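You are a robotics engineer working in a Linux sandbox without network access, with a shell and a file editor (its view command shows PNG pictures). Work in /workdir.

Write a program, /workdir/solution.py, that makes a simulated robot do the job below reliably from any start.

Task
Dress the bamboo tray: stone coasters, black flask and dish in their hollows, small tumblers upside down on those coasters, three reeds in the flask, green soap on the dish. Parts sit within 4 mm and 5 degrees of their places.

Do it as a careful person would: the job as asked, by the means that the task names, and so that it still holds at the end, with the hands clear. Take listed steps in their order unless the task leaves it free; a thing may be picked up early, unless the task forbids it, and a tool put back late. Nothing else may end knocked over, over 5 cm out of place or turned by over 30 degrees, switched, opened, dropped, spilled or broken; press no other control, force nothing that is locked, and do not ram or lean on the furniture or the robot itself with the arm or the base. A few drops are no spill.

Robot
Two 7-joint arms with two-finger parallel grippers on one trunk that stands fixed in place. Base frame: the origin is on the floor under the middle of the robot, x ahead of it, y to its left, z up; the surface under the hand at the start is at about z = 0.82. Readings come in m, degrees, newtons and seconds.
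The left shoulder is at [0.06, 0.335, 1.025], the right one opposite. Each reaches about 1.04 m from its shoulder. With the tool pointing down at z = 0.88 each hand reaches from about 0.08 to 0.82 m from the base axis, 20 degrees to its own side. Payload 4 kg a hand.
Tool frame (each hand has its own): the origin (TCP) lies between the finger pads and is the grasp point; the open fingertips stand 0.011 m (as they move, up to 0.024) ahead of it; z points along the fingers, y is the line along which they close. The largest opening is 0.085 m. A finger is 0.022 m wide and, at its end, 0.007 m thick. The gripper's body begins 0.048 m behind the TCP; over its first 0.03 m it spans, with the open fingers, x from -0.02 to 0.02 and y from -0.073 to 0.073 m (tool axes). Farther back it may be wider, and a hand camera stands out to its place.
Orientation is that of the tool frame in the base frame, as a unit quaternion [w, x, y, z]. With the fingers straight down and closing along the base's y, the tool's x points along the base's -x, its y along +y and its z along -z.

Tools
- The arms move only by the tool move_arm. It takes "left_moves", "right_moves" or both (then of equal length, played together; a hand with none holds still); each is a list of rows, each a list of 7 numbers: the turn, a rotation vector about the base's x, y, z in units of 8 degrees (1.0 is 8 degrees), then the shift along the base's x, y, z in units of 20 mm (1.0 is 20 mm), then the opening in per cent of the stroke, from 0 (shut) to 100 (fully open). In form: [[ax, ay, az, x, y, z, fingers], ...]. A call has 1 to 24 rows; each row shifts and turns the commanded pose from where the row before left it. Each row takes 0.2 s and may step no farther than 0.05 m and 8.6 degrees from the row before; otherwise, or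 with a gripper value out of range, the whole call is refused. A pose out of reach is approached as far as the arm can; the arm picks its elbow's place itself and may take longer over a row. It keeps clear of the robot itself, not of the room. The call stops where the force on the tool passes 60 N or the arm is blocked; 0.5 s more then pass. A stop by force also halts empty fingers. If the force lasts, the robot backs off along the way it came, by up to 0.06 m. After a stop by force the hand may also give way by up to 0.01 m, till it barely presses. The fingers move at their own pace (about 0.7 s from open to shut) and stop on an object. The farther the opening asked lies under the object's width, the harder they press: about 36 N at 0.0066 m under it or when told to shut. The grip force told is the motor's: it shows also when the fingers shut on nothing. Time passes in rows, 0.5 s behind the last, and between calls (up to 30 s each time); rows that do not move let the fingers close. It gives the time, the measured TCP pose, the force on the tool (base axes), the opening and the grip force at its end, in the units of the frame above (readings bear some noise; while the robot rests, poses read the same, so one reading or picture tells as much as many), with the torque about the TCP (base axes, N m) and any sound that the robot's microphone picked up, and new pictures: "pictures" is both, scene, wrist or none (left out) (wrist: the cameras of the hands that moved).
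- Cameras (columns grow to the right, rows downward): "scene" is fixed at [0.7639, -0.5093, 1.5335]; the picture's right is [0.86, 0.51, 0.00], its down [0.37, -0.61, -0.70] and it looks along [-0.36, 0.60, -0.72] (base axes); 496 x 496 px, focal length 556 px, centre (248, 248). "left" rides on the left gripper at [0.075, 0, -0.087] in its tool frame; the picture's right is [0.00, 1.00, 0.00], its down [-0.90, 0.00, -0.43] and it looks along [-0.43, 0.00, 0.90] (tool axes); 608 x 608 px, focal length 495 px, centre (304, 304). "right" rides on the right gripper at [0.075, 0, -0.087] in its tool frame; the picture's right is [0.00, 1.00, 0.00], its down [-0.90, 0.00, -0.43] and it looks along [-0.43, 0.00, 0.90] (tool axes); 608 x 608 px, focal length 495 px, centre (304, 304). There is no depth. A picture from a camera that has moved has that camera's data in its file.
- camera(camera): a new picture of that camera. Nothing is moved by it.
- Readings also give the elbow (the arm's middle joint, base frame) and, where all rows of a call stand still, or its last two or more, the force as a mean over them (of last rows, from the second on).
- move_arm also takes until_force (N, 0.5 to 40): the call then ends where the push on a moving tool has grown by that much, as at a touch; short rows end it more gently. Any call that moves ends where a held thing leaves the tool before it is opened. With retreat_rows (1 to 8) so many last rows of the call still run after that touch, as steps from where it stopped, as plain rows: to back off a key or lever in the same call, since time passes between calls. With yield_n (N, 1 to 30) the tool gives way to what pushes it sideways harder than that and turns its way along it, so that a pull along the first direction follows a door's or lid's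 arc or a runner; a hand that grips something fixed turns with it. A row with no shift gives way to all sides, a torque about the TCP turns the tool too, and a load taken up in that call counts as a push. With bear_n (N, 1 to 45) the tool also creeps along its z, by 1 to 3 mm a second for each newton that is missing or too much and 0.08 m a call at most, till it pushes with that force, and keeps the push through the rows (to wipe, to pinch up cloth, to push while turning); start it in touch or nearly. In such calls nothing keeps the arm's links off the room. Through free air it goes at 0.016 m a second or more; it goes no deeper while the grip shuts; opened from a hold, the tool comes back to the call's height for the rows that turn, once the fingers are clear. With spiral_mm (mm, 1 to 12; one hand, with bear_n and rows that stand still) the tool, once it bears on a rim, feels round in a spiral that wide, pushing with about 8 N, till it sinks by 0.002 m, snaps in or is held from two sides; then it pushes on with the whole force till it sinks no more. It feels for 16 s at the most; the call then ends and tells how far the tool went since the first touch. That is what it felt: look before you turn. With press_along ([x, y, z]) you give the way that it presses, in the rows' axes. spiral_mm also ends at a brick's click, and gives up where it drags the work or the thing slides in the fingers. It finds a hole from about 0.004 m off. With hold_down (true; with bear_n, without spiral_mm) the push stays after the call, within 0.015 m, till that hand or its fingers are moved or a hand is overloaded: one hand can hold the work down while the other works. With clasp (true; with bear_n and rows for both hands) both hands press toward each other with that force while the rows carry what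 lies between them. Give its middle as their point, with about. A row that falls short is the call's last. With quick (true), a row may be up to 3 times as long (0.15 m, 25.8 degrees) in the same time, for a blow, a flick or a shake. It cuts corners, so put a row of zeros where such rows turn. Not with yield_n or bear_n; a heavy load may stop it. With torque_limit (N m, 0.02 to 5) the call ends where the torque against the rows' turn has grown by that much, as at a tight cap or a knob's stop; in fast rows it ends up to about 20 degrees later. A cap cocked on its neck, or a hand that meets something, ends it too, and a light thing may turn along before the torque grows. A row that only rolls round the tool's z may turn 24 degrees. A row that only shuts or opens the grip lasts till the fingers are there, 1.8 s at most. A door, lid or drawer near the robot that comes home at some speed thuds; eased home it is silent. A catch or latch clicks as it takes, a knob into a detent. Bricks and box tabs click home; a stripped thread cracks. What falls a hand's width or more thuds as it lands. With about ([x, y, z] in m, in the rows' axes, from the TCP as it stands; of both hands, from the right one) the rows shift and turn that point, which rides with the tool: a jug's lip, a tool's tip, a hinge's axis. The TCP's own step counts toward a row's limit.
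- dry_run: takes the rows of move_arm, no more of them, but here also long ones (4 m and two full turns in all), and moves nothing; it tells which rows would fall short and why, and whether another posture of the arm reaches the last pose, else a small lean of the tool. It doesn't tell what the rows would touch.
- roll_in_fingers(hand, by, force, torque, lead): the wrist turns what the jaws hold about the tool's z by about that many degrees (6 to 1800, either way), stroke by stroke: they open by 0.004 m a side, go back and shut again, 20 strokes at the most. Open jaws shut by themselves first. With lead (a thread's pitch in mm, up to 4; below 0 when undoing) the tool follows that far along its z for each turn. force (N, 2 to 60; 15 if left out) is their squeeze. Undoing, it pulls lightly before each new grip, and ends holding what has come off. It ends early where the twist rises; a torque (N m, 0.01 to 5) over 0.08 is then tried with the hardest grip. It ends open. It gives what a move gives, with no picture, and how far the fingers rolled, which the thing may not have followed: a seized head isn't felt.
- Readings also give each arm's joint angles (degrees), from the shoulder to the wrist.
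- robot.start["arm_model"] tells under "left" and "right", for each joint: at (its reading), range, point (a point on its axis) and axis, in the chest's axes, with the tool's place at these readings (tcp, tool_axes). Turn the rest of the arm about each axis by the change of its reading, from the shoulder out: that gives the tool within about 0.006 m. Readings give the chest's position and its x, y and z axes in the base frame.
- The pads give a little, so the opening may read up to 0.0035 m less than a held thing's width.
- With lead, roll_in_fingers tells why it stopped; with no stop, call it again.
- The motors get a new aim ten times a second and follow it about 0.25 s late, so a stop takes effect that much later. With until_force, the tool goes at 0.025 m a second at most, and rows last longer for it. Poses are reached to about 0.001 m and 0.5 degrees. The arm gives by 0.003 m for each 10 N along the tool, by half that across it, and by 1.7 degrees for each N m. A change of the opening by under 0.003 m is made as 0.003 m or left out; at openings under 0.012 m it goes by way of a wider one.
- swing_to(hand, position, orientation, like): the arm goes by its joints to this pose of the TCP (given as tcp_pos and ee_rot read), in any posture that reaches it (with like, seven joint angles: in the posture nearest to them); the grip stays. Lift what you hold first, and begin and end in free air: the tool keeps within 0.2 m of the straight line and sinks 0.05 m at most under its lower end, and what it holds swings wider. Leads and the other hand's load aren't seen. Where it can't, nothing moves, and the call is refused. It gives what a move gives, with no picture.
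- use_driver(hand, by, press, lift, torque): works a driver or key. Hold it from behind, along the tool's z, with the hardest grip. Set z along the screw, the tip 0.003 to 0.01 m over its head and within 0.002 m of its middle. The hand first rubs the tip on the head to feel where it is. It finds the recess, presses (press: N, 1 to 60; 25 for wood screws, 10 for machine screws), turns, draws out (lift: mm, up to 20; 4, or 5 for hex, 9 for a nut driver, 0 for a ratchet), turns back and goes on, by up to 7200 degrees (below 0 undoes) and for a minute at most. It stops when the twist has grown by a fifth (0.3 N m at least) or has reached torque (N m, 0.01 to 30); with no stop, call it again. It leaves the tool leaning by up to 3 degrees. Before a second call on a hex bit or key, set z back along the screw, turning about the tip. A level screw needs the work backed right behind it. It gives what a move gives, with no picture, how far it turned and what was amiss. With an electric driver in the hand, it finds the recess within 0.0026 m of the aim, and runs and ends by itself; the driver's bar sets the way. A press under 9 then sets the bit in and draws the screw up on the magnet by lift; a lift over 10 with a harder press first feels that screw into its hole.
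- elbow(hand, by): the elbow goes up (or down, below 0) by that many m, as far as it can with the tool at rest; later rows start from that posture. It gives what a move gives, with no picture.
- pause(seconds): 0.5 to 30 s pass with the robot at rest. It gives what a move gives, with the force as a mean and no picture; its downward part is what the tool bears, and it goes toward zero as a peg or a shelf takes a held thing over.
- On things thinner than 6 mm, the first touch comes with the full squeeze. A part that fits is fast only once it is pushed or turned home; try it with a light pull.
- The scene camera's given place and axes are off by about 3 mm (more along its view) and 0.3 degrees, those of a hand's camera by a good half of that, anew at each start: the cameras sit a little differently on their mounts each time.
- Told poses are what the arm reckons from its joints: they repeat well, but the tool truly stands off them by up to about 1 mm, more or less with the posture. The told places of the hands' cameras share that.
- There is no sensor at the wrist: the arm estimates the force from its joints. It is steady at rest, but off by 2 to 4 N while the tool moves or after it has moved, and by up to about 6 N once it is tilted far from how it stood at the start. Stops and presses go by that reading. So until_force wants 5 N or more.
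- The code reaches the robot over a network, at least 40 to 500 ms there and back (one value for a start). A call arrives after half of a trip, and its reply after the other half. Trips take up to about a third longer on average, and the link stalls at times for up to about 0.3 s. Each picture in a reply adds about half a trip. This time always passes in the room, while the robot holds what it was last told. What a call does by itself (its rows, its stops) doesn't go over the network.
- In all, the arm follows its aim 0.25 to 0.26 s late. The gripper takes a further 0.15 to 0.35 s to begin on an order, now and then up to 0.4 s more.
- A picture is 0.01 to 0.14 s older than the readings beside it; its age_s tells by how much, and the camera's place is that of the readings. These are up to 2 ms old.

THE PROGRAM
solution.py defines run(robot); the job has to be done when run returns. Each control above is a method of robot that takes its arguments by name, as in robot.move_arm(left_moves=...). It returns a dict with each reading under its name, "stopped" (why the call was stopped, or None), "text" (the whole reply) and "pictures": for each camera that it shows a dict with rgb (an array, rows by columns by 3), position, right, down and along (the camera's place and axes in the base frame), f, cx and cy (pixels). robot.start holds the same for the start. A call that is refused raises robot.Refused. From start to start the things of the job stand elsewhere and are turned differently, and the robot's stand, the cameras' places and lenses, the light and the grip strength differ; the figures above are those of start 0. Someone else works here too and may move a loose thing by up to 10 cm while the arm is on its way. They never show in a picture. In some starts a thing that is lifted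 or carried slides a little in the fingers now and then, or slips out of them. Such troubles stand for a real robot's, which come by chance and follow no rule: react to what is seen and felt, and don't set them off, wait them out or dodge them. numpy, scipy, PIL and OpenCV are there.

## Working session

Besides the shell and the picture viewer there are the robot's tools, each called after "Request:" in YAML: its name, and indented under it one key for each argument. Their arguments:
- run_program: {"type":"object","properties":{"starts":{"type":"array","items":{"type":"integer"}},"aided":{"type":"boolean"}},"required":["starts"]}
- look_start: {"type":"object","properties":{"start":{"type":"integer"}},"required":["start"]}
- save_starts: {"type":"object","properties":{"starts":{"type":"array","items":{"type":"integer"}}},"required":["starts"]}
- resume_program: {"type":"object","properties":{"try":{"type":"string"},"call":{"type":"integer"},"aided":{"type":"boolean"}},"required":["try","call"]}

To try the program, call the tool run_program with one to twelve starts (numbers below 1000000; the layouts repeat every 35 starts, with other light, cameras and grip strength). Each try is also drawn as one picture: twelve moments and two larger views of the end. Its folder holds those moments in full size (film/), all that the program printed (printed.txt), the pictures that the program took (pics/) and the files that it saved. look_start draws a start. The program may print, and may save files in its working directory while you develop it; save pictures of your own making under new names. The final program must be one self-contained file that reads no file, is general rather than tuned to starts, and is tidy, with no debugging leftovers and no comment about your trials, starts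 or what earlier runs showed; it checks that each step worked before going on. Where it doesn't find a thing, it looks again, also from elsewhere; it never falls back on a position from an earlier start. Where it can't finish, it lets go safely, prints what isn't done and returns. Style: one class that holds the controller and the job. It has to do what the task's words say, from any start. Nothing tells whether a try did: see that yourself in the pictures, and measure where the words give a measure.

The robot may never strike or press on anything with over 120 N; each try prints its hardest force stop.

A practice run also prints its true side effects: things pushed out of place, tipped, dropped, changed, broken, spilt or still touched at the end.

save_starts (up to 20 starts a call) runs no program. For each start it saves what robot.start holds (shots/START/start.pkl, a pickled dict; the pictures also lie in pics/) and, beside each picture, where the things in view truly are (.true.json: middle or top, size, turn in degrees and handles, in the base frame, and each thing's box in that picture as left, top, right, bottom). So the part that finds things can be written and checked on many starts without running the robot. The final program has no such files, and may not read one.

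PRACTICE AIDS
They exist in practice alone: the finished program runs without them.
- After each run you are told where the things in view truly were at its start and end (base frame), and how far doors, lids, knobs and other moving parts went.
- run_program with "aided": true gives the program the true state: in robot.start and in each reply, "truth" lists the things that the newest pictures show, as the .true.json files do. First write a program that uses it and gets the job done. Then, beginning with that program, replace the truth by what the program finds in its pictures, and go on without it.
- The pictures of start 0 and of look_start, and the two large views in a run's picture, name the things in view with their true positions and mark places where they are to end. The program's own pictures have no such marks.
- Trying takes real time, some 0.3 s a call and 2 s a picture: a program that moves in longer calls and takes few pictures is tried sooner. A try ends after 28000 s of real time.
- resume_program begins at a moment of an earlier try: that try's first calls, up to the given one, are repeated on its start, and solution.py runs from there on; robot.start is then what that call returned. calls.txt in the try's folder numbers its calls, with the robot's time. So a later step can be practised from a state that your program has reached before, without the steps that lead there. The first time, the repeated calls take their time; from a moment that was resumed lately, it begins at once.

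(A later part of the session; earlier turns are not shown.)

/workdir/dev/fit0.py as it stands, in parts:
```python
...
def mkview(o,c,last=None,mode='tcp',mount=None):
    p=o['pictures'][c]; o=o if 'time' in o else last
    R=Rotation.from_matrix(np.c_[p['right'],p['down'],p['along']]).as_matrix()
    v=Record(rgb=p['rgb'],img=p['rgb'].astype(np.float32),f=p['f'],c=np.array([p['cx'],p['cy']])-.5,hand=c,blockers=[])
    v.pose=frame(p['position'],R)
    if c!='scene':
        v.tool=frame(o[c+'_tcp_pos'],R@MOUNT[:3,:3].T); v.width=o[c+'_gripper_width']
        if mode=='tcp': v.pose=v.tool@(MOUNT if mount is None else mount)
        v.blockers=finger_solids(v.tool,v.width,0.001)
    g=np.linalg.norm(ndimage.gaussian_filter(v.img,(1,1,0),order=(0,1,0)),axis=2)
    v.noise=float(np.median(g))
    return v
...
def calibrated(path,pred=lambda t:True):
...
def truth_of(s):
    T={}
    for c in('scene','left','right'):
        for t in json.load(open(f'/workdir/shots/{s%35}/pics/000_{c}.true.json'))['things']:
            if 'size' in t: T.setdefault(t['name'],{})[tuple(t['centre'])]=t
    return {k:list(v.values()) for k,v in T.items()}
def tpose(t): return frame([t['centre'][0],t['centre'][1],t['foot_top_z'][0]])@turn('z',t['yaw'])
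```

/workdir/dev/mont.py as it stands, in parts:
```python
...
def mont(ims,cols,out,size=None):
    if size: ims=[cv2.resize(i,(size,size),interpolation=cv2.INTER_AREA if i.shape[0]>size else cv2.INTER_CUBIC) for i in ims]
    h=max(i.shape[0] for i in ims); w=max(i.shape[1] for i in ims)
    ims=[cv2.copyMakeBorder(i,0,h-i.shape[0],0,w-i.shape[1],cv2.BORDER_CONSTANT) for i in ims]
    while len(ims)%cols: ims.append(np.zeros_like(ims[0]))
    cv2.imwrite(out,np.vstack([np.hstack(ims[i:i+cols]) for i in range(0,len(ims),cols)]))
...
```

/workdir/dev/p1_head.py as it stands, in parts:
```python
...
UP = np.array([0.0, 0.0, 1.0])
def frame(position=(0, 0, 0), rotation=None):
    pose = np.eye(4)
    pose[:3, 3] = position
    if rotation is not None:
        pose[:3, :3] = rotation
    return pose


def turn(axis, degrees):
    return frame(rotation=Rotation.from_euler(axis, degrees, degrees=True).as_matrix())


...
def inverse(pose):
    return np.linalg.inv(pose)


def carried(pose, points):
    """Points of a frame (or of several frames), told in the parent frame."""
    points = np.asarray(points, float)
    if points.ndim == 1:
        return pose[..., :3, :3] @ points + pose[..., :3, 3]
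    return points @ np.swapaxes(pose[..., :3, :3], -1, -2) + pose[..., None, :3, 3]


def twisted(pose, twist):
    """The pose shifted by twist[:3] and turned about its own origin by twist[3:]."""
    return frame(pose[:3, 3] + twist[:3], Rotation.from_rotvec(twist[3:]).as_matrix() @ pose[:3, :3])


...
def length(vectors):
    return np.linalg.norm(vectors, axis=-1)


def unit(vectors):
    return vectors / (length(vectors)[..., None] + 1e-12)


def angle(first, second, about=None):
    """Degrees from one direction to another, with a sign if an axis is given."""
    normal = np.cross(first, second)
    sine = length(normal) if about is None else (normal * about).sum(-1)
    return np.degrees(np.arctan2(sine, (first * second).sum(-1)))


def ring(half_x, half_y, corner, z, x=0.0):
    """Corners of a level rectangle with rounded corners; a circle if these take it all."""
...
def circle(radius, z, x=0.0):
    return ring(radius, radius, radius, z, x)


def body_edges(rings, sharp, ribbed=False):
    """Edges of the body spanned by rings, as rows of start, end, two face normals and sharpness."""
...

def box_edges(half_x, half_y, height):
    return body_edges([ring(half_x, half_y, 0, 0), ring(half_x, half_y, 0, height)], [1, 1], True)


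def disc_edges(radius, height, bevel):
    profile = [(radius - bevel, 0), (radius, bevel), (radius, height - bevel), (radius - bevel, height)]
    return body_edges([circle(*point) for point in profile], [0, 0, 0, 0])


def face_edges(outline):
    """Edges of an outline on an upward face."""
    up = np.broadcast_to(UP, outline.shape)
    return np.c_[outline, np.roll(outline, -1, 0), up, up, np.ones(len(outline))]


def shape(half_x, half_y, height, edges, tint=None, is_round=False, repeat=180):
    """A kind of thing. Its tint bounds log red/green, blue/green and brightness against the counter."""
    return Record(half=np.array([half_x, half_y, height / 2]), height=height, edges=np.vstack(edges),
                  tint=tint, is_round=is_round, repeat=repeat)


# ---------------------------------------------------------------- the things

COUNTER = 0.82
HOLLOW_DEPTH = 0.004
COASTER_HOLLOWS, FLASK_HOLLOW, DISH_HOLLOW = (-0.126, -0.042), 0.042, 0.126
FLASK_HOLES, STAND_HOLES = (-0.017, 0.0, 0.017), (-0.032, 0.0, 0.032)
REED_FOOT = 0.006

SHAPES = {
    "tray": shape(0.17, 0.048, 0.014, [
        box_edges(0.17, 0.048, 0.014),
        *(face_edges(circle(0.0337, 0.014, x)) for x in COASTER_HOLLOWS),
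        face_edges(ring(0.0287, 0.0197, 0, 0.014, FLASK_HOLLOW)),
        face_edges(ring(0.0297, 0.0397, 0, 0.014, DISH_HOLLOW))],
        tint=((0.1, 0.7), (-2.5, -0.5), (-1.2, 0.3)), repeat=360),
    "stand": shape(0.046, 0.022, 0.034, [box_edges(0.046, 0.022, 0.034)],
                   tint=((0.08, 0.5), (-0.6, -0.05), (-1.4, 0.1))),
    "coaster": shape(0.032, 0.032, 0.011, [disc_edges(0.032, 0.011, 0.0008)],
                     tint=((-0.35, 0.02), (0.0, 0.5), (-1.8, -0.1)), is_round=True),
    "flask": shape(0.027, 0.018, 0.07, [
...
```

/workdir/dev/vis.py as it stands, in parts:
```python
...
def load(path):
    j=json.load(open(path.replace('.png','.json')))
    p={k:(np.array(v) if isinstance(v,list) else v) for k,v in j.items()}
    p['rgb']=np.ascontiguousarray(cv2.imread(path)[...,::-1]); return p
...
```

View /workdir/start0/pics/000_scene.png

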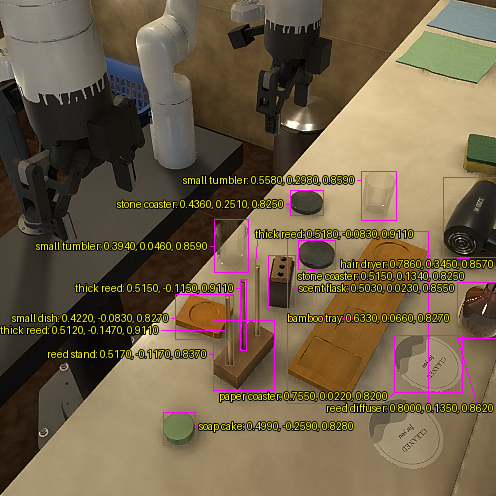

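View /workdir/runs/008_start0/pics/024_left.png

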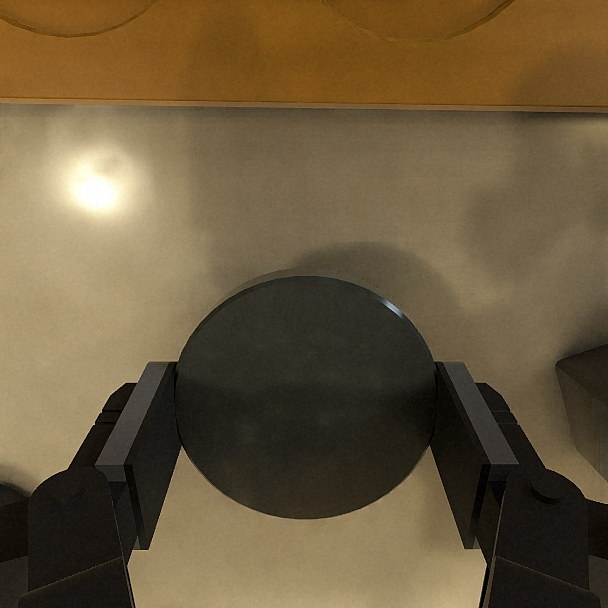

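```bash
cd /workdir; cat dev/core0.py; cat dev/t3.py; cat dev/mont.py; cat dev/e5.py; cat shots/0/pics/000_scene.true.json | head -c 3500; ls runs
```

```text
"""Dresses the bamboo tray: coasters, flask, dish, tumblers, reeds and soap."""
from types import SimpleNamespace as Record

import cv2
import numpy as np
from scipy import ndimage
from scipy.spatial.transform import Rotation

UP = np.array([0.0, 0.0, 1.0])


def frame(position=(0, 0, 0), rotation=None):
    """Homogeneous transform."""
    pose = np.eye(4)
    pose[:3, 3] = position
    if rotation is not None:
        pose[:3, :3] = rotation
    return pose


def turn(axis, degrees):
    """Transform that turns about the x, y or z axis."""
    return frame(rotation=Rotation.from_euler(axis, degrees, degrees=True).as_matrix())


def carried(pose, points):
    """Points of a frame, told in the frame's parent."""
    return np.asarray(points, float) @ pose[:3, :3].T + pose[:3, 3]


def inverse(pose):
    return frame(-pose[:3, :3].T @ pose[:3, 3], pose[:3, :3].T)


def twisted(pose, twist):
    """The pose shifted by twist[:3] and turned about its own origin by twist[3:]."""
    return frame(pose[:3, 3] + twist[:3], Rotation.from_rotvec(twist[3:]).as_matrix() @ pose[:3, :3])


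def ring(half_x, half_y, corner, z, x=0.0):
    """Corners of a level rectangle with rounded corners; a circle if they take it all."""
    steps = 12 if corner >= half_y else 3 if corner else 0
    angles = (np.arange(4)[:, None] + np.linspace(0, 1, steps + 1)) * np.pi / 2
    signs = np.array([[1, 1], [-1, 1], [-1, -1], [1, -1]])[:, None]
    points = signs * [half_x - corner, half_y - corner] + corner * np.stack([np.cos(angles), np.sin(angles)], -1)
    points = (points[:, :-1] if corner >= half_y else points).reshape(-1, 2)
    return np.c_[points + [x, 0], np.full(len(points), z)]


def circle(radius, z, x=0.0):
    return ring(radius, radius, radius, z, x)


def hull_edges(rings, sharp, ribbed=False):
    """Edges of the body spanned by rings: rows of start, end, two face normals and sharpness."""
    rings = np.array(rings)
    ahead = np.roll(rings, -1, 1)
    sides = np.cross(ahead[:-1] - rings[:-1], rings[1:] - rings[:-1])
    cap = np.broadcast_to(UP, (1,) + rings.shape[1:])
    faces = np.concatenate([-cap, sides / np.linalg.norm(sides, axis=-1, keepdims=True), cap])
    flags = np.ones(rings.shape[:2] + (1,))
    around = np.concatenate([rings, ahead, faces[:-1], faces[1:], flags * np.reshape(sharp, (-1, 1, 1))], -1)
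    upward = np.concatenate([rings[:-1], rings[1:], faces[1:-1], np.roll(faces[1:-1], 1, 1), flags[1:] * ribbed], -1)
    return np.vstack([around.reshape(-1, 13), upward.reshape(-1, 13)])


def drawn_edges(points):
    """Edges of an outline on an upward face."""
    up = np.broadcast_to(UP, points.shape)
    return np.c_[points, np.roll(points, -1, 0), up, up, np.ones(len(points))]


def block(half_x, half_y, bottom, top, is_round=False):
    """A solid box or cylinder: its middle frame, half sizes and roundness."""
    return frame([0, 0, (bottom + top) / 2]), np.array([half_x, half_y, (top - bottom) / 2]), is_round
from fit0 import *
import p1_head as H
from mont import mont
np.set_printoptions(precision=2,suppress=True,linewidth=200)
ALL=pickle.load(open('/tmp/all.pkl','rb'))
N={'coaster':'stone coaster','flask':'scent flask','dish':'small dish','soap':'soap cake','tray':'bamboo tray','stand':'reed stand'}
ims=[]
for k,name in N.items():
    S=H.SHAPES[k]; R={}; cols=[]; E=S.edges
    grp=np.round(np.c_[E[:,2],E[:,5],np.hypot(E[:,0]-E[:,3],E[:,1]-E[:,4])>.015,np.round(np.hypot(E[:,0],E[:,1])*(k=='dish'),2)+(k=='tray')*np.round((E[:,0]+E[:,3]+.336)/2/.084-.5)*(np.abs(E[:,1])<.045)*1e-3+(k=='flask')*(np.abs(E[:,1])<.006)*1e-3]*1000,1)
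    for s,V in ALL.items():
        for t in truth_of(s).get(name,[]):
            for v in V:
                T=tpose(t); uv,z=project(v,T[:3,3]+[0,0,S.height])
                if not(80<uv[0]<528 and 60<uv[1]<370): continue
                own=[(T@frame([0,0,S.height/2-(.005 if k=='flask' else 0)]),S.half-.0005-np.array([0,0,.005*(k=='flask')]),S.is_round)]
                for win in(4,3,2,1.5,1.5):
                    m=measure(E,T,v,6,own); d,g=peaks(m,win); w=np.minimum(g/15,1)*np.maximum(1-(d/max(win,2)/1.5)**2,0)**2
                    J=m.J[:,[0,1,5]]; x=np.linalg.solve(J.T@(J*w[:,None])+np.diag([1e3,1e3,1e9 if S.is_round else 1]),J.T@(w*d)); T=twisted(T,np.r_[x[:2],0,0,0,x[2]])
                # outward sign
                c=T[:3,3]; loc=carried(inverse(T),m.P); out=loc.copy(); out[:,2]=0
                if k=='tray': inner=np.abs(loc[:,1])<.045; inner&=np.abs(loc[:,0])<.165; out[inner,0]-=np.round((loc[inner,0]+.126)/.084)*.084-.126
                if k=='flask': inner=np.abs(loc[:,1])<.006; inner&=np.abs(loc[:,0])<.023; out[inner,0]-=np.round(loc[inner,0]/.017)*.017
                e=(E[m.k,3:6]-E[m.k,:3]); nn=np.c_[e[:,1],-e[:,0],0*e[:,0]]; sg=np.sign(((nn@T[:3,:3].T)*m.gw).sum(1))
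                for i in range(len(d)): R.setdefault(tuple(grp[m.k[i]]),[]).append((d[i]*sg[i]*m.z[i]/v.f*1000,w[i]))
                cnt=np.median(v.img[:380].reshape(-1,3),0)
                pts=carried(T,np.array([[a,b,S.height] for a in np.linspace(-.6,.6,5)*S.half[0] for b in np.linspace(-.6,.6,4)*S.half[1]])); u=project(v,pts)[0].astype(int).clip(0,607)
                c=np.log((np.median(v.img[u[:,1],u[:,0]],0)+4)/(cnt+4)); cols.append([c[0]-c[1],c[2]-c[1],c[1]])
                if v.tag.endswith(name.split()[-1]) and s in(2,22) and k!='stand': ims.append(cv2.resize(overlay(v,[(E,T,False)],5,12,1.5),(460,460)))
    cols=np.array(cols); print(k,'tint min',cols.min(0),'max',cols.max(0))
    for g,a in sorted(R.items()):
        a=np.array(a)
        if len(a)>60: print('   ',np.array(g),len(a),'mean mm %.2f w %.2f'%((a[:,0]*a[:,1]).sum()/a[:,1].sum(),a[:,1].mean()))
mont(ims[:8],4,'/tmp/a.png')
import sys,cv2,numpy as np
def mont(ims,cols,out,size=None):
    if size: ims=[cv2.resize(i,(size,size),interpolation=cv2.INTER_AREA if i.shape[0]>size else cv2.INTER_CUBIC) for i in ims]
    h=max(i.shape[0] for i in ims); w=max(i.shape[1] for i in ims)
    ims=[cv2.copyMakeBorder(i,0,h-i.shape[0],0,w-i.shape[1],cv2.BORDER_CONSTANT) for i in ims]
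    while len(ims)%cols: ims.append(np.zeros_like(ims[0]))
    cv2.imwrite(out,np.vstack([np.hstack(ims[i:i+cols]) for i in range(0,len(ims),cols)]))
if __name__=='__main__':
    mont([cv2.imread(f) for f in sys.argv[4:]],int(sys.argv[2]),sys.argv[1],int(sys.argv[3]) or None)
def run(robot):
    import builtins
    np.set_printoptions(precision=2,suppress=True,linewidth=200)
    say=print; builtins.print=lambda *a,**k:None
    x=X(robot); K={h:Kin(robot.start,h) for h in('left','right')}
    h='left'
    def swing(h,p,R,seed,tag=''):
        q,e=K[h].ik(np.array(p),R,np.radians(seed))
        o=x.rec('swing',robot.swing_to(hand=h,position=list(map(float,p)),orientation=Rquat(R),like=[float(a) for a in np.degrees(q)]))
    C=[np.array([0.5,0.2,1.05]),toolR(0,10)]
    swing(h,C[0],C[1],[20,3,0,93,10,61,-25])
    def mv(d,n=1,op=100,tag='',still=0,**kw):
        C[0]=C[0]+np.array(d)/1000
        o=x.rec(tag,robot.move_arm(left_moves=[[0,0,0,d[0]/20/n,d[1]/20/n,d[2]/20/n,op]]*n+[[0,0,0,0,0,0,op]]*still,**kw))
        p,R=x.pose(h)
        say(tag,d,'e',(p-C[0])*1000,np.degrees(Rot.from_matrix(R@C[1].T).as_rotvec()),'z',p[2],'F',o['left_force'],o['left_gripper_width'],o['left_finger_force'],o['stopped'] or '')
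        return o
    mv([0,0,0]); mv([0,0,0]); mv([40,0,0]); mv([0,0,0]); mv([0,0,0],4); mv([.5,0,0]); mv([.5,0,0]); mv([-.5,0,0]); mv([-.5,0,0]); mv([0,1,0]); mv([0,-1,0]); mv([0,-100,0],3); mv([0,0,0],3)
    # coaster at 0.515,0.134
    mv([-28,34,-150],4,op=92,still=2)
    o=mv([0,0,-70],24,op=92,until_force=6,tag='touch'); say(o['text'][:200].replace('\n','|'))
    mv([0,0,0],2,op=92); mv([0,0,5],1,op=92)
    mv([0,0,0],4,op=66,tag='grip'); mv([0,0,30],3,op=66,tag='lift',pictures='wrist')
    mv([0,0,-24],3,op=66); mv([0,0,-12],12,op=66,until_force=6,tag='touch'); mv([0,0,0],3,op=66); mv([0,0,0],3,op=85); mv([0,0,100],3,op=85)
    x.save(); builtins.print=say
{"time_s": 0.0, "things": [{"name": "bamboo tray", "centre": [0.633, 0.066, 0.827], "size": [0.34, 0.096, 0.014], "yaw": -91.0, "tilt": 0, "foot_top_z": [0.82, 0.834], "box": [287, 231, 428, 403]}, {"name": "stone coaster", "centre": [0.436, 0.251, 0.825], "size": [0.064, 0.064, 0.011], "yaw": -154.0, "tilt": 0, "foot_top_z": [0.82, 0.831], "box": [290, 190, 323, 215]}, {"name": "small tumbler", "centre": [0.558, 0.298, 0.859], "size": [0.056, 0.055, 0.078], "yaw": 80.0, "tilt": 0, "foot_top_z": [0.82, 0.898], "box": [361, 171, 396, 220]}, {"name": "stone coaster", "centre": [0.515, 0.134, 0.825], "size": [0.064, 0.064, 0.011], "yaw": -101.0, "tilt": 0, "foot_top_z": [0.82, 0.831], "box": [298, 240, 335, 269]}, {"name": "small tumbler", "centre": [0.394, 0.046, 0.859], "size": [0.056, 0.055, 0.078], "yaw": 103.0, "tilt": 0, "foot_top_z": [0.82, 0.898], "box": [214, 219, 248, 272]}, {"name": "scent flask", "centre": [0.503, 0.023, 0.855], "size": [0.054, 0.036, 0.07], "yaw": -69.0, "tilt": 0, "foot_top_z": [0.82, 0.89], "box": [268, 255, 295, 309]}, {"name": "thick reed", "centre": [0.518, -0.083, 0.911], "size":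 [0.006, 0.006, 0.17], "yaw": -95.0, "tilt": 2, "foot_top_z": [0.826, 0.996], "box": [255, 265, 259, 335]}, {"name": "thick reed", "centre": [0.515, -0.115, 0.911], "size": [0.006, 0.006, 0.17], "yaw": -95.0, "tilt": 2, "foot_top_z": [0.826, 0.996], "box": [240, 279, 246, 350]}, {"name": "thick reed", "centre": [0.512, -0.147, 0.911], "size": [0.006, 0.006, 0.17], "yaw": -95.0, "tilt": 2, "foot_top_z": [0.826, 0.996], "box": [225, 295, 233, 365]}, {"name": "small dish", "centre": [0.422, -0.083, 0.827], "size": [0.056, 0.076, 0.015], "yaw": -81.0, "tilt": 0, "foot_top_z": [0.82, 0.835], "box": [175, 294, 233, 339]}, {"name": "soap cake", "centre": [0.499, -0.259, 0.828], "size": [0.042, 0.042, 0.017], "yaw": 176.0, "tilt": 0, "foot_top_z": [0.82, 0.837], "box": [163, 412, 195, 445]}, {"name": "reed stand", "centre": [0.517, -0.117, 0.837], "size": [0.092, 0.044, 0.034], "yaw": -95.0, "tilt": 0, "foot_top_z": [0.82, 0.854], "box": [213, 320, 274, 390]}, {"name": "hair dryer", "centre": [0.786, 0.345, 0.857], "size": [0.174, 0.185, 0.074], "yaw": -90.0, "tilt": 0, "foot_top_z": [0.82, 0.894], "box": [443, 177, 496, 257]}, {"name": "paper coaster", "centre": [0.755, 0.022, 0.82], "size": [0.1, 0.1, 0.0], "yaw": -103.0, "tilt": 0, "foot_top_z": [0.82, 0.82], "box": [394, 335, 462, 392]}, {"name": "reed diffuser", "centre": [0.8, 0.135, 0.862], "size": [0.066, 0.066, 0.084], "yaw": -90.0, "tilt": 0, "foot_top_z": [0.82, 0.904], "box": [457, 282, 496, 338]}, {"name": "drinking glass", "centre": [0.583, -0.492, 0.864], "size": [0.089, 0.087, 0.088], "yaw": -83.0, "tilt": 0, "foot_top_z": [0.82, 0.908]}]}003_start2
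004_start0
005_start0
006_start1
006_start12
006_start19
006_start2
006_start22
006_start24
006_start31
006_start34
006_start4
006_start7
007_start1
008_start0
```

```bash
cd /workdir/dev; python - <<'EOF'
s=open('p1_head.py').read()
i=s.index('def box_edges'); 
s=s[:i]+'''def box_edges(half_x, half_y, height):
    return body_edges([ring(half_x - 0.0005, half_y - 0.0005, 0, 0), ring(half_x, half_y, 0, height)], [1, 1], True)


def round_edges(profile, sharp=(0, 0, 0, 0)):
    return body_edges([circle(radius, z) for radius, z in profile], sharp)


def disc_edges(radius, height, bevel):
    return round_edges([(radius - bevel, 0), (radius, bevel), (radius, height - bevel), (radius - bevel, height)])


def face_edges(outline):
    """Edges of an outline on an upward face."""
    up = np.broadcast_to(UP, outline.shape)
    return np.c_[outline, np.roll(outline, -1, 0), up, up, np.ones(len(outline))]


def solid(pose, half, is_round=False):
    """A box or cylinder about the origin of a frame."""
    return Record(pose=pose, half=np.asarray(half, float), is_round=is_round)


def distance(body, points):
    """How far points lie outside a solid; negative within it."""
    local = (points - body.pose[:3, 3]) @ body.pose[:3, :3]
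    beyond = np.abs(local) - body.half
    if body.is_round:
        beyond = np.stack([length(local[..., :2]) - body.half[0], beyond[..., 2]], -1)
    return length(np.maximum(beyond, 0)) + np.minimum(beyond.max(-1), 0)


def hides(body, eye, points):
    """Which of the points a solid hides from an eye."""
    start = (eye - body.pose[:3, 3]) @ body.pose[:3, :3]
    rays = unit(points - eye) @ body.pose[:3, :3] + 1e-9
    crossings = np.stack([(-body.half - start) / rays, (body.half - start) / rays])
    enter, leave = crossings.min(0).max(1), crossings.max(0).min(1)
    if body.is_round:
        square, half_slope = (rays[:, :2] ** 2).sum(1), rays[:, :2] @ start[:2]
        root = np.sqrt(np.maximum(half_slope ** 2 - square * (start[:2] @ start[:2] - body.half[0] ** 2), 0))
        enter, leave = np.maximum(enter, (-half_slope - root) / square), np.minimum(leave, (root - half_slope) / square)
    return (enter < leave) & (leave > 0) & (enter < length(points - eye) - 0.0025)


# ---------------------------------------------------------------- the things

def shape(half, edges, grip=0.0, tint=None, is_round=False):
    """A kind of thing: half its size, its edges, how deep it is gripped from above, and its tint.

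    A tint bounds the logarithms of red over green and blue over green, against those of the
    counter. What has none is clear glass.
    """
    return Record(half=np.array(half), edges=np.vstack(edges), grip=grip, tint=tint, is_round=is_round)


COUNTER = 0.82
COASTER_HOLLOWS, FLASK_HOLLOW, DISH_HOLLOW = (-0.126, -0.042), 0.042, 0.126
FLASK_HOLES, STAND_HOLES = (-0.017, 0.017, 0.0), (-0.032, 0.0, 0.032)
TRAY_FLOOR, DISH_FLOOR, FLASK_FLOOR, STAND_FLOOR = 0.010, 0.011, 0.006, 0.006

SHAPES = {
    "tray": shape((0.17, 0.048, 0.007), [
        box_edges(0.1699, 0.0479, 0.014),
        *(face_edges(circle(0.0338, 0.014, x)) for x in COASTER_HOLLOWS),
        face_edges(ring(0.0288, 0.0198, 0, 0.014, FLASK_HOLLOW)),
        face_edges(ring(0.0298, 0.0398, 0, 0.014, DISH_HOLLOW))], tint=((0.0, 0.8), (-3.0, -0.3))),
    "stand": shape((0.046, 0.022, 0.017), [box_edges(0.046, 0.022, 0.034)], tint=((-0.15, 0.5), (-0.7, 0.0))),
    "coaster": shape((0.032, 0.032, 0.0055), [disc_edges(0.0319, 0.011, 0.0009)],
                     grip=0.0057, tint=((-0.5, 0.1), (-0.15, 0.6)), is_round=True),
    "flask": shape((0.027, 0.018, 0.035), [
        body_edges([ring(0.0268, 0.0178, 0.002, 0), ring(0.0268, 0.0178, 0.002, 0.059)], [0, 0]),
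        body_edges([ring(0.0252, 0.0162, 0.002, 0.06), ring(0.0252, 0.0162, 0.002, 0.07)], [1, 1]),
        *(face_edges(circle(0.0048, 0.07, x)) for x in FLASK_HOLES)], grip=0.032, tint=((-0.5, 0.5), (-0.7, 0.6))),
    "dish": shape((0.028, 0.038, 0.0075), [box_edges(0.0278, 0.0378, 0.015), face_edges(circle(0.0233, 0.015))],
                  grip=0.0095, tint=((0.1, 0.9), (-4.0, -0.5))),
    "soap": shape((0.021, 0.021, 0.0085), [disc_edges(0.0209, 0.017, 0.0015)],
                  grip=0.0105, tint=((-0.8, -0.1), (-0.45, 0.15)), is_round=True),
    "tumbler": shape((0.0278, 0.0278, 0.039), [
        round_edges([(0.0246, 0), (0.0267, 0.03), (0.0278, 0.06), (0.0278, 0.0775)], [0, 0, 0, 1]),
        round_edges([(0.0223, 0.014), (0.0242, 0.038), (0.0253, 0.0775)], [0, 0, 1])], grip=0.024, is_round=True),
    "reed": shape((0.003, 0.003, 0.085), [round_edges([(0.003, 0), (0.003, 0.17)], [0, 1])],
                  grip=0.014, tint=((-0.3, 0.5), (-0.9, 0.2)), is_round=True),
}


# ---------------------------------------------------------------- the robot

SIDES = {"left": 1, "right": -1}
STROKE = 0.0853
UPPER_ARM, FOREARM, WRIST = 0.4208, 0.3143, 0.3095
PAD_HALF_WIDTH, PAD_LENGTH, PAD_THICKNESS = 0.011, 0.0375, 0.00655
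MOUNT = frame((0.075, 0, -0.087), Rotation.from_euler("zy", (90, -25.475), degrees=True).as_matrix())


def pointing(position, heading, lean):
    """A tool that points down, with its camera toward a heading and leaning that way."""
    return frame(position) @ turn("z", heading) @ turn("y", -lean) @ turn("x", 180)


def fingertip(opening):
    """How far the fingertips stand ahead of the tool's origin."""
    return np.sqrt(0.0575 ** 2 - (opening / 2 - 0.0057) ** 2) - 0.0324


def finger_solids(tool, opening):
    tip, half = fingertip(opening), opening / 2
    parts = [(0.004, 0.0195, (0.0118, 0.0044, 0.02)), (0.009, 0.027, (0.009, 0.005, 0.021)),
             (0.018, 0.057, (0.02, 0.018, 0.019))]
    return [solid(tool @ frame((0, side * (half + out), tip - back)), size)
            for side in (1, -1) for out, back, size in parts]


def pad_edges(opening):
    """Edges of the finger pads that a hand's own camera sees."""
    tip, x, edges = fingertip(opening), PAD_HALF_WIDTH, []
    root, bend = tip - PAD_LENGTH, tip - 0.005
    for side in (1, -1):
        inner, layer, outer, near, far = side * (opening / 2 + np.array([0, 0.0015, 0.0066, 0.002, 0.0059]))
        for start, end in [((x, outer, root + 0.002), (x, outer, bend)), ((x, layer, root + 0.001), (x, layer, bend)),
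                           ((x, near, root), (x, far, root)),
                           ((x - 0.00117, near, tip - 0.00179), (x - 0.00117, far, tip - 0.00179)),
                           ((x - 0.005, inner, tip), (0.005 - x, inner, tip)),
                           ((-x, inner, bend), (-x, inner, root + 0.012))]:
            edges.append(np.r_[start, end, -UP, -UP, 1])
    return np.array(edges)


def hand_spheres(opening):
    """Middles and radii of spheres that fill a hand and its wrist."""
    tip, half, swing = fingertip(opening), opening / 2, np.radians(37 - 44 * opening / STROKE)
    knuckle = np.array([half + 0.0255, tip - 0.051])
    lever = np.array([0.0306 + 0.032 * np.cos(swing), -0.0845 + 0.032 * np.sin(swing)])
    finger = [(x, half + 0.0033, tip - back, 0.0033)
              for x in (-0.0077, 0, 0.0077) for back in (0.0033, 0.011, 0.02, 0.031)]
    finger += [(x, half + 0.007, tip - back, 0.005) for x in (-0.003, 0.003) for back in (0.012, 0.022, 0.032)]
    finger += [(x, *point, 0.008) for x in (-0.006, 0.006)
               for point in [(half + 0.014, tip - 0.043), *np.linspace(knuckle, lever, 3)]]
    finger += [(x, *point, 0.008) for x in (-0.012, 0.012)
               for point in np.linspace((half + 0.0075, tip - 0.0445), (0.0132, -0.079), 3)]
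    body = [(0, y, -0.072, 0.027) for y in (-0.02, 0, 0.02)] + [(0.08, 0, -0.1, 0.024)]
    body += [(0, 0, z, 0.046) for z in np.arange(-0.105, -0.33, -0.03)]
    body += [(0.058, y, -0.151, 0.026) for y in (-0.028, 0, 0.028)]
    body += [(-0.035, y, z, 0.021) for y in (-0.015, 0.015) for z in (-0.092, -0.112)]
    return np.vstack([finger, np.multiply(finger, (1, -1, 1, 1)), body])
'''
s=s.replace('''def twisted(pose, twist):
    """The pose shifted by twist[:3] and turned about its own origin by twist[3:]."""''','''def twisted(pose, twist):
    """The pose shifted by twist[:3] and turned about its own origin by twist[3:], in the parent's axes."""''')
open('p1_head.py','w').write(s)
EOF
cat > p2_vision.py <<'EOF'


class TrayDresser:
    """Controls both arms and does the job."""

    def __init__(self, robot):
        self.robot = robot
        self.readings = robot.start
        self.tools = {hand: self.told_tool(hand) for hand in SIDES}
        self.openings = dict.fromkeys(SIDES, STROKE)
        self.mounts = dict.fromkeys(SIDES, MOUNT)
        self.counter_colours = {}
        self.things = []
        self.grips = {}
        self.scatter = np.vstack([np.zeros(6), np.random.default_rng(0).uniform(-2, 2, (900, 6))])

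    # ------------------------------------------------------------ pictures

    def view(self, hand):
        """The picture that came with the newest readings."""
        picture = self.readings["pictures"][hand]
        image = picture["rgb"].astype(np.float32)
        slope = ndimage.gaussian_filter(image, (1, 1, 0), order=(0, 1, 0))
        tool, opening = self.told_tool(hand), self.readings[hand + "_gripper_width"]
        blockers = finger_solids(tool, opening)
        if hand in self.grips:
            blockers.append(self.body(self.grips[hand].thing))
        return Record(hand=hand, image=image, grain=np.median(length(slope)) + 0.05, tool=tool, opening=opening,
                      pose=tool @ self.mounts[hand], focal=picture["f"], blockers=blockers,
                      centre=np.array([picture["cx"], picture["cy"]]) - 0.5)

    @staticmethod
    def project(view, points):
        """Pixels and depths of points."""
        local = (points - view.pose[:3, 3]) @ view.pose[:3, :3]
        depth = np.maximum(local[..., 2], 0.01)
        return view.centre + view.focal * local[..., :2] / depth[..., None], depth

    def visible(self, view, points, blockers):
        pixels, _ = self.project(view, points)
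        seen = (np.abs(pixels - view.centre) < view.centre - 4).all(1)
        for body in blockers:
            if seen.any():
                seen[seen] = ~hides(body, view.pose[:3, 3], points[seen])
        return seen

    @staticmethod
    def outline(edges, pose, eye, is_clear):
        """Starts and ends of those edges that stand out to an eye."""
        sight = carried(inverse(pose), eye) - edges[:, :3]
        first, second = (sight * edges[:, 6:9]).sum(1) > 0, (sight * edges[:, 9:12]).sum(1) > 0
        edges = edges[(first != second) | ((edges[:, 12] > 0) & (first | second | is_clear))]
        return carried(pose, edges[:, :3]), carried(pose, edges[:, 3:6])

    def edge_cues(self, view, edges, pose, anchor, reach, blockers=(), is_clear=False):
        """For points along the edges: pixels moved per twist of the anchor, and the contrast across the edge."""
        starts, ends = self.outline(edges, pose, view.pose[:3, 3], is_clear)
        (first, near), (last, far) = self.project(view, starts), self.project(view, ends)
        spans = np.minimum(length(last - first), 2000) + 1e-6
        marks = np.arange(1.0, spans.sum(), np.clip(spans.sum() / 300, 2, 5))
        index = np.searchsorted(np.cumsum(spans), marks)
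        part = 1 - (np.cumsum(spans)[index] - marks) / spans[index]
        part = part * near[index] / (part * near[index] + (1 - part) * far[index])
        points = starts[index] + part[:, None] * (ends - starts)[index]
        seen = self.visible(view, points, blockers)
        points, along = points[seen], unit(last - first)[index[seen]]
        offsets = np.arange(-reach - 3, reach + 3.1, 0.5)
        if not len(points):
            return np.zeros((0, 6)), np.zeros((0, len(offsets) - 12))
        pixels, depth = self.project(view, points)
        across = along[:, ::-1] * (1, -1)
        pull = np.c_[view.focal * across, -((pixels - view.centre) * across).sum(1)] / depth[:, None]
        pull = pull @ view.pose[:3, :3].T @ anchor[:3, :3]
        lines = pixels[:, None] + offsets[:, None] * across[:, None]
        colours = sum(cv2.remap(view.image, (lines + step * along[:, None]).astype(np.float32), None,
                                cv2.INTER_LINEAR, borderMode=cv2.BORDER_REPLICATE) for step in (-1, 0, 1)) / 3
        contrast = 2 * length(ndimage.gaussian_filter1d(colours, 2, axis=1, order=1)) / view.grain
        return np.c_[pull, np.cross(carried(inverse(anchor), points), pull)], contrast[:, 6:-6]

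    @staticmethod
    def crests(contrast):
        """Where the contrast peaks: from 0 for mere grain to 1 for a sure edge."""
        is_peak = contrast >= ndimage.maximum_filter1d(contrast, 3, axis=1)
        is_peak[:, [0, -1]] = False
        return is_peak * contrast ** 2 / (contrast ** 2 + 25)

    def align(self, cues, spread):
        """The twist that lays edges on the pictures, and the share of them that is then borne out.

        cues(twist, reach) gives the edge cues; spread holds the doubt in each part of the twist.
        """
        spread, twist = np.array(spread) + 1e-7, np.zeros(6)
        for scale in (1, 0.45, 0.2):
            pulls, contrast = cues(twist, 40)
            if len(pulls) < 12:
                return twist, 0.0
            trials = self.scatter * spread * scale
            shifts = 2 * trials @ pulls.T
            blur = max(1.6, 0.16 * shifts.std())
            merit = np.minimum(ndimage.gaussian_filter1d(self.crests(contrast), blur, axis=1) * blur * 2.5, 1)
            merit = merit[np.arange(len(pulls)), np.clip(np.round(shifts).astype(int) + 80, 0, 160)].mean(1)
            twist = twist + trials[np.argmax(merit - 0.003 * length((twist + trials) / spread) ** 2)]
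        for window in (3, 2, 1.5, 1.2, 1.2):
            pulls, contrast = cues(twist, 6)
            if len(pulls) < 12:
                return twist, 0.0
            rows, offsets, crests = np.arange(len(pulls)), np.arange(-6, 6.1, 0.5), self.crests(contrast)
            best = np.argmax(crests * np.exp(-(offsets / window) ** 2 / 2), 1).clip(1, 23)
            before, peak, after = (contrast[rows, best + step] for step in (-1, 0, 1))
            misses = offsets[best] + 0.25 * np.clip((after - before) / (2 * peak - before - after + 1e-9), -1, 1)
            weights = crests[rows, best] * np.maximum(1 - (misses / (1.5 * window)) ** 2, 0) ** 2
            normal = pulls.T @ (pulls * weights[:, None]) + np.diag(4 / spread ** 2)
            twist = twist + np.linalg.solve(normal, pulls.T @ (weights * misses) - 4 * twist / spread ** 2)
        return twist, weights.mean()

    def calibrate(self, hand, views):
        """Finds where a hand's camera truly sits from how it sees the finger pads."""
        def cues(twist, reach):
            found = [self.edge_cues(view, pad_edges(view.opening), twisted(view.tool, np.r_[
                view.tool[:3, :3] @ twist[:3], 0, 0, 0]), view.tool, reach) for view in views]
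            return map(np.vstack, zip(*found))

        twist, _ = self.align(cues, (0.002, 0.002, 0.003, 0, 0, 0))
        self.mounts[hand] = frame(-twist[:3]) @ self.mounts[hand]
        for view in views:
            view.pose = view.tool @ self.mounts[hand]
        pixels = np.vstack([view.image[:350:8, ::8].reshape(-1, 3) for view in views])
        self.counter_colours[hand] = np.median(pixels[pixels[:, 1] > np.median(pixels[:, 1])], 0)

    def fit(self, thing, views, spread, anchor=None, guess=None):
        """A thing's pose in the views and how well they bear it out. The spread is in mm and degrees."""
        guess = thing.pose if guess is None else guess
        anchor = frame(guess[:3, 3]) if anchor is None else anchor
        is_clear = thing.shape.tint is None
        others = [self.body(other) for other in self.things if other not in (thing, thing.base) and other.is_known]

        def moved(twist):
            return anchor @ twisted(np.eye(4), twist) @ inverse(anchor) @ guess

        def cues(twist, reach):
            pose = moved(twist)
            itself = [] if is_clear else [self.body(thing, pose, -0.0008)]
            found = [self.edge_cues(view, thing.shape.edges, pose, anchor, reach, others + itself + (
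                view.blockers[:6] if self.holder(thing) else view.blockers), is_clear) for view in views]
            return map(np.vstack, zip(*found))

        twist, support = self.align(cues, np.r_[np.multiply(spread[:3], 0.001), np.radians(spread[3:])])
        return moved(twist), support

    def has_tint(self, thing, pose, views):
        """Whether the views show the thing's own colour at a pose."""
        if thing.shape.tint is None:
            return True
        points = carried(pose, (self.scatter[:60, :3] * 0.3 + UP) * thing.shape.half)
        colours = []
        for view in views:
            pixels = self.project(view, points[self.visible(view, points, view.blockers)])[0].round().astype(int)
            colours += list((view.image[pixels[:, 1], pixels[:, 0]] + 4) / (self.counter_colours[view.hand] + 4))
        if not colours:
            return False
        red, green, blue = np.median(np.log(colours), 0)
        return all(low < value < high for value, (low, high) in zip((red - green, blue - green), thing.shape.tint))

    def edge_map(self, views, corner, size):
        """Edges on a level plane in cells of 1.5 mm, each a complex number with twice its normal's angle."""
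        grid = corner + 0.0015 * np.stack([*np.meshgrid(*map(np.arange, size)), np.zeros(size[::-1])], -1)
        total, count = np.zeros(size[::-1], complex), np.zeros(size[::-1])
        for view in views:
            pixels = self.project(view, grid)[0].astype(np.float32)
            free = np.ones(view.image.shape[:2], np.uint8)
            for body in view.blockers:
                corners = carried(body.pose, body.half * list(product((-1, 1), repeat=3)))
                cv2.fillConvexPoly(free, cv2.convexHull(self.project(view, corners)[0].astype(np.int32)), 0)
            free = cv2.erode(cv2.remap(free, pixels, None, cv2.INTER_NEAREST), np.ones((3, 3), np.uint8))
            flat = cv2.remap(cv2.GaussianBlur(view.image, (0, 0), 0.7), pixels, None, cv2.INTER_LINEAR)
            slope = (cv2.Sobel(flat, -1, 1, 0) + 1j * cv2.Sobel(flat, -1, 0, 1)) / 8
            edges = (slope ** 2).sum(2)
            total += free * edges / (np.abs(edges) + (5 * view.grain) ** 2)
            count += free
        return total / (count + 0.5)

    def sightings(self, thing, rest, views, low, high, count):
        """The likeliest poses, between two corners of the counter, of a thing that is turned from a rest pose."""
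        starts, ends = self.outline(thing.shape.edges, rest, 100 * UP, False)
        upper = (starts[:, 2] + ends[:, 2]) / 2 > self.body(thing, rest).pose[2, 3] - 0.003
        starts, ends = starts[upper], ends[upper]
        pieces = np.ceil(length(ends - starts) / 0.0005).astype(int)
        points = np.vstack([np.linspace(*line, endpoint=False) for line in zip(starts, ends, pieces)])
        normals = np.repeat(-np.exp(2j * np.arctan2(*(ends - starts).T[1::-1])), pieces)
        radius = length(points[:, :2]).max()
        corner = np.r_[np.subtract(low, radius), np.median(points[:, 2])]
        edges = self.edge_map(views, corner, tuple(((np.subtract(high, low) + 2 * radius) / 0.0015).astype(int)))
        shrink = 1 + int(radius / 0.07)
        cell, middle = 0.0015 * shrink, int(radius / 0.0015 / shrink) + 2
        parts = [cv2.resize(part, None, fx=1 / shrink, fy=1 / shrink, interpolation=cv2.INTER_AREA)
                 for part in (edges.real, edges.imag)]
        is_disc = thing.shape.is_round and abs(rest[2, 2]) > 0.9
        yaws, scores = [0.0] if is_disc else np.arange(0, 2 * np.pi, 1.5 * cell / radius), []
        for yaw in yaws:
            cells = (points[:, 0] + 1j * points[:, 1]) * np.exp(1j * yaw) / cell + middle * (1 + 1j)
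            kernel = np.zeros((2 * middle + 1,) * 2, complex)
            np.add.at(kernel, (cells.imag.round().astype(int), cells.real.round().astype(int)), normals)
            kernel *= np.exp(2j * yaw) / len(points)
            scores.append(sum(cv2.filter2D(part.astype(np.float32), -1, weights, borderType=cv2.BORDER_CONSTANT)
                              for part, weights in zip(parts, (kernel.real, kernel.imag))))
        best = np.max(scores, 0)
        rows, columns = np.nonzero(best == ndimage.maximum_filter(best, 9))
        order = np.argsort(-best[rows, columns])[:count]
        return [frame((*corner[:2] + cell * np.array([column, row]) + (cell - 0.0015) / 2, 0))
                @ turn("z", np.degrees(yaws[np.argmax([score[row, column] for score in scores])])) @ rest
                for row, column in zip(rows[order], columns[order])]

    # ------------------------------------------------------------ the world

    @staticmethod
    def body(thing, pose=None, margin=0.0):
        pose = thing.pose if pose is None else pose
        return solid(pose @ frame(thing.shape.half[2] * UP), thing.shape.half + margin, thing.shape.is_round)

    def holder(self, thing):
        return next((hand for hand, grip in self.grips.items() if grip.thing is thing), None)

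    def told_tool(self, hand):
        """A tool's pose in the newest readings. The camera's axes, where given, tell its turn more finely."""
        picture = (self.readings.get("pictures") or {}).get(hand)
        if picture:
            camera = Rotation.from_matrix(np.c_[picture["right"], picture["down"], picture["along"]])
            rotation = camera.as_matrix() @ MOUNT[:3, :3].T
        else:
            rotation = Rotation.from_quat(np.roll(self.readings[hand + "_ee_rot"], -1)).as_matrix()
        return frame(self.readings[hand + "_tcp_pos"], rotation)
EOF
cat > t4.py <<'EOF'
import sys,time,pickle,json
import numpy as np
exec(open('p1_head.py').read()+open('p2_vision.py').read())
from fit0 import truth_of,tpose
import fit0
np.set_printoptions(precision=2,suppress=True,linewidth=200)
print(np.abs(MOUNT-fit0.MOUNT).max())
N={'tray':'bamboo tray','stand':'reed stand','coaster':'stone coaster','flask':'scent flask','dish':'small dish','soap':'soap cake','tumbler':'small tumbler'}
class Thing(Record):
    __eq__=object.__eq__; __hash__=object.__hash__
for s in map(int,sys.argv[1:]):
    L=pickle.load(open(f'/workdir/runs/006_start{s}/log.pkl','rb'))
    D=TrayDresser(Record(start=L[0][1])); V=[]; last=None
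    for tag,o in L:
        if 'time' in o: last=o
        if tag in('start','survey'):
            D.readings=dict(last,pictures=o.get('pictures',{}))
            for h in SIDES:
                if h in o.get('pictures',{}): V.append(D.view(h))
    for h in SIDES:
        D.calibrate(h,[v for v in V if v.hand==h]); 
    old=fit0.calibrated(f'/workdir/runs/006_start{s}/log.pkl')
    print(s,len(V),[(h,(D.mounts[h]-MOUNT)[:3,3]*1000,[(inverse(v.tool)@v.pose-MOUNT)[:3,3]*1000 for v in old if v.hand==h][0]) for h in SIDES])
    T=truth_of(s)
    for k,name in N.items():
        t0=time.time(); th=Thing(kind=k,shape=SHAPES[k],pose=None,base=None)
        C=D.sightings(th,frame(COUNTER*UP),V,(0.3,-0.65),(0.9,0.65),5); t1=time.time(); out=[]
        for c in C:
            p,sup=D.fit(th,V,(2,2,0,0,0,2*(not th.shape.is_round)),guess=c)
            e=min(length((p-tpose(t))[:2,3]) for t in T[name])*1000
            dy=angle(p[:3,0],tpose(T[name][0])[:3,0])
            out.append('%s%.2f%s'%('[%.1fmm %.0f] '%(e,dy*(not th.shape.is_round)) if e<8 else '',sup,'' if D.has_tint(th,p,V) else 'x'))
        print('  ',k,'%.1f %.1f'%(t1-t0,time.time()-t1),' | '.join(out))
EOF
python t4.py 1 2 19
```

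```text
2.695567320687431e-05
1 6 [('left', array([1.16, 1.1 , 1.22]), array([1.18, 1.09, 1.15])), ('right', array([ 2.21,  0.53, -0.55]), array([ 2.22,  0.53, -4.29]))]
   tray 1.6 1.1 [0.7mm 0] 0.56 | 0.35 | 0.32 | 0.33x | 0.23x
   stand 5.1 0.4 [1.4mm 0] 0.44 | 0.43x | 0.45x | 0.24 | 0.18x
   coaster 0.3 0.4 [0.8mm 0] 0.72 | [0.8mm 0] 0.69 | 0.33x | 0.29x | 0.35x
   flask 3.9 0.4 [0.7mm 1] 0.38 | 0.19 | 0.23 | 0.16 | 0.23
   dish 5.3 0.6 [2.3mm 179] 0.38 | 0.19x | 0.27 | 0.29 | 0.17x
   soap 0.3 0.2 [0.8mm 0] 0.37 | 0.41x | 0.32x | 0.34x | 0.36x
   tumbler 0.3 0.4 [1.0mm 0] 0.48 | 0.21 | 0.19 | [0.9mm 0] 0.35 | 0.16
2 6 [('left', array([ 1.02, -0.03, -2.06]), array([ 1.05, -0.02, -2.11])), ('right', array([ 0.03, -1.28,  1.27]), array([ 0.05, -1.27,  1.23]))]
   tray 1.6 1.0 [0.4mm 1] 0.48 | 0.28 | 0.26 | 0.20x | 0.26x
   stand 5.3 0.5 [1.0mm 0] 0.47 | 0.26 | 0.23x | 0.24x | 0.25
   coaster 0.3 0.3 [0.6mm 0] 0.66 | [1.0mm 0] 0.71 | 0.32x | 0.28x | 0.38x
   flask 3.8 0.5 [0.7mm 180] 0.46 | 0.29 | 0.19 | 0.26 | 0.19
   dish 5.4 0.7 [0.4mm 180] 0.48 | 0.20x | 0.28 | 0.25 | 0.25
   soap 0.2 0.2 [0.2mm 0] 0.52 | 0.45x | 0.24x | 0.27x | 0.24x
   tumbler 0.3 0.5 0.19 | 0.16 | [0.8mm 0] 0.38 | [2.5mm 0] 0.34 | 0.18
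19 6 [('left', array([-0.45, -0.77, -0.35]), array([-0.43, -0.79, -0.4 ])), ('right', array([-0.9 , -0.58,  3.21]), array([-0.89, -0.57, -0.47]))]
   tray 1.6 1.2 [0.9mm 0] 0.55 | 0.34 | 0.31 | 0.34 | 0.19x
   stand 5.7 0.3 [1.2mm 1] 0.46 | 0.37 | 0.28 | 0.27 | 0.42x
   coaster 0.3 0.5 [0.8mm 0] 0.77 | [1.5mm 0] 0.71 | 0.30x | 0.28x | 0.35x
   flask 4.0 0.3 [1.3mm 1] 0.48 | 0.28 | 0.28 | 0.20 | 0.28
   dish 6.3 0.8 [0.6mm 180] 0.42 | 0.30 | 0.17x | 0.35 | 0.32
   soap 0.3 0.2 [1.3mm 0] 0.45 | 0.40x | 0.25x | 0.16x | 0.31x
   tumbler 0.4 0.5 [2.3mm 0] 0.40 | 0.20 | [1.5mm 0] 0.40 | 0.13 | 0.12
```

```bash
cd /workdir/dev; cat > dv.py <<'EOF'
import sys,time,pickle,json,glob
import numpy as np
from mont import mont
from fit0 import truth_of,tpose
exec(''.join(open('/workdir/dev/'+f).read() for f in('p1_head.py','p2_vision.py')))
np.set_printoptions(precision=2,suppress=True,linewidth=200)
class Thing(Record):
    __eq__=object.__eq__; __hash__=object.__hash__
def draw(v,items,zoom=3,pad=20,gain=1.0,size=None,gamma=.7):
    D=TrayDresser; S=[]
    for e,p,cl in items:
        a,b=D.outline(e,p,v.pose[:3,3],cl); a,b=D.project(v,a)[0],D.project(v,b)[0]
        S+=[np.linspace(x,y,max(1,int(length(x-y)/4)),endpoint=False) for x,y in zip(a,b)]
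    UV=np.vstack(S); lo=np.clip(UV.min(0)-pad,0,560).astype(int); hi=np.clip(UV.max(0)+pad,40,607).astype(int)
    im=v.image[lo[1]:hi[1],lo[0]:hi[0]]
    if size: zoom=size/max(im.shape[:2])
    im=255*(np.clip(im*gain,0,255)/255)**gamma
    im=cv2.resize(im.astype(np.uint8),None,fx=zoom,fy=zoom,interpolation=cv2.INTER_CUBIC)
    for u in UV:
        q=((u-lo+.5)*zoom).astype(int); cv2.circle(im,(int(q[0]),int(q[1])),1 if zoom>3 else 0,(0,255,255),-1)
    return np.ascontiguousarray(im[...,::-1])
EOF
cat > t5.py <<'EOF'
from dv import *
import fit0
ims=[]
for s in(1,19):
    L=pickle.load(open(f'/workdir/runs/006_start{s}/log.pkl','rb'))
    D=TrayDresser(Record(start=L[0][1])); V=[]; last=None
    for tag,o in L:
        if 'time' in o: last=o
        if tag in('start','survey'):
            D.readings=dict(last,pictures=o.get('pictures',{}))
            if 'right' in o.get('pictures',{}): V.append(D.view('right'))
    D.calibrate('right',V)
    old=[inverse(v.tool)@v.pose for v in fit0.calibrated(f'/workdir/runs/006_start{s}/log.pkl') if v.hand=='right'][0]
    v=V[0]
    for M in(D.mounts['right'],old):
        v.pose=v.tool@M
        ims.append(draw(v,[(pad_edges(v.opening)[:6],v.tool,False)],size=560,gain=1.5,gamma=.5))
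mont(ims,4,'/tmp/a.png')
EOF
python t5.py
```

```text
(no output)
```

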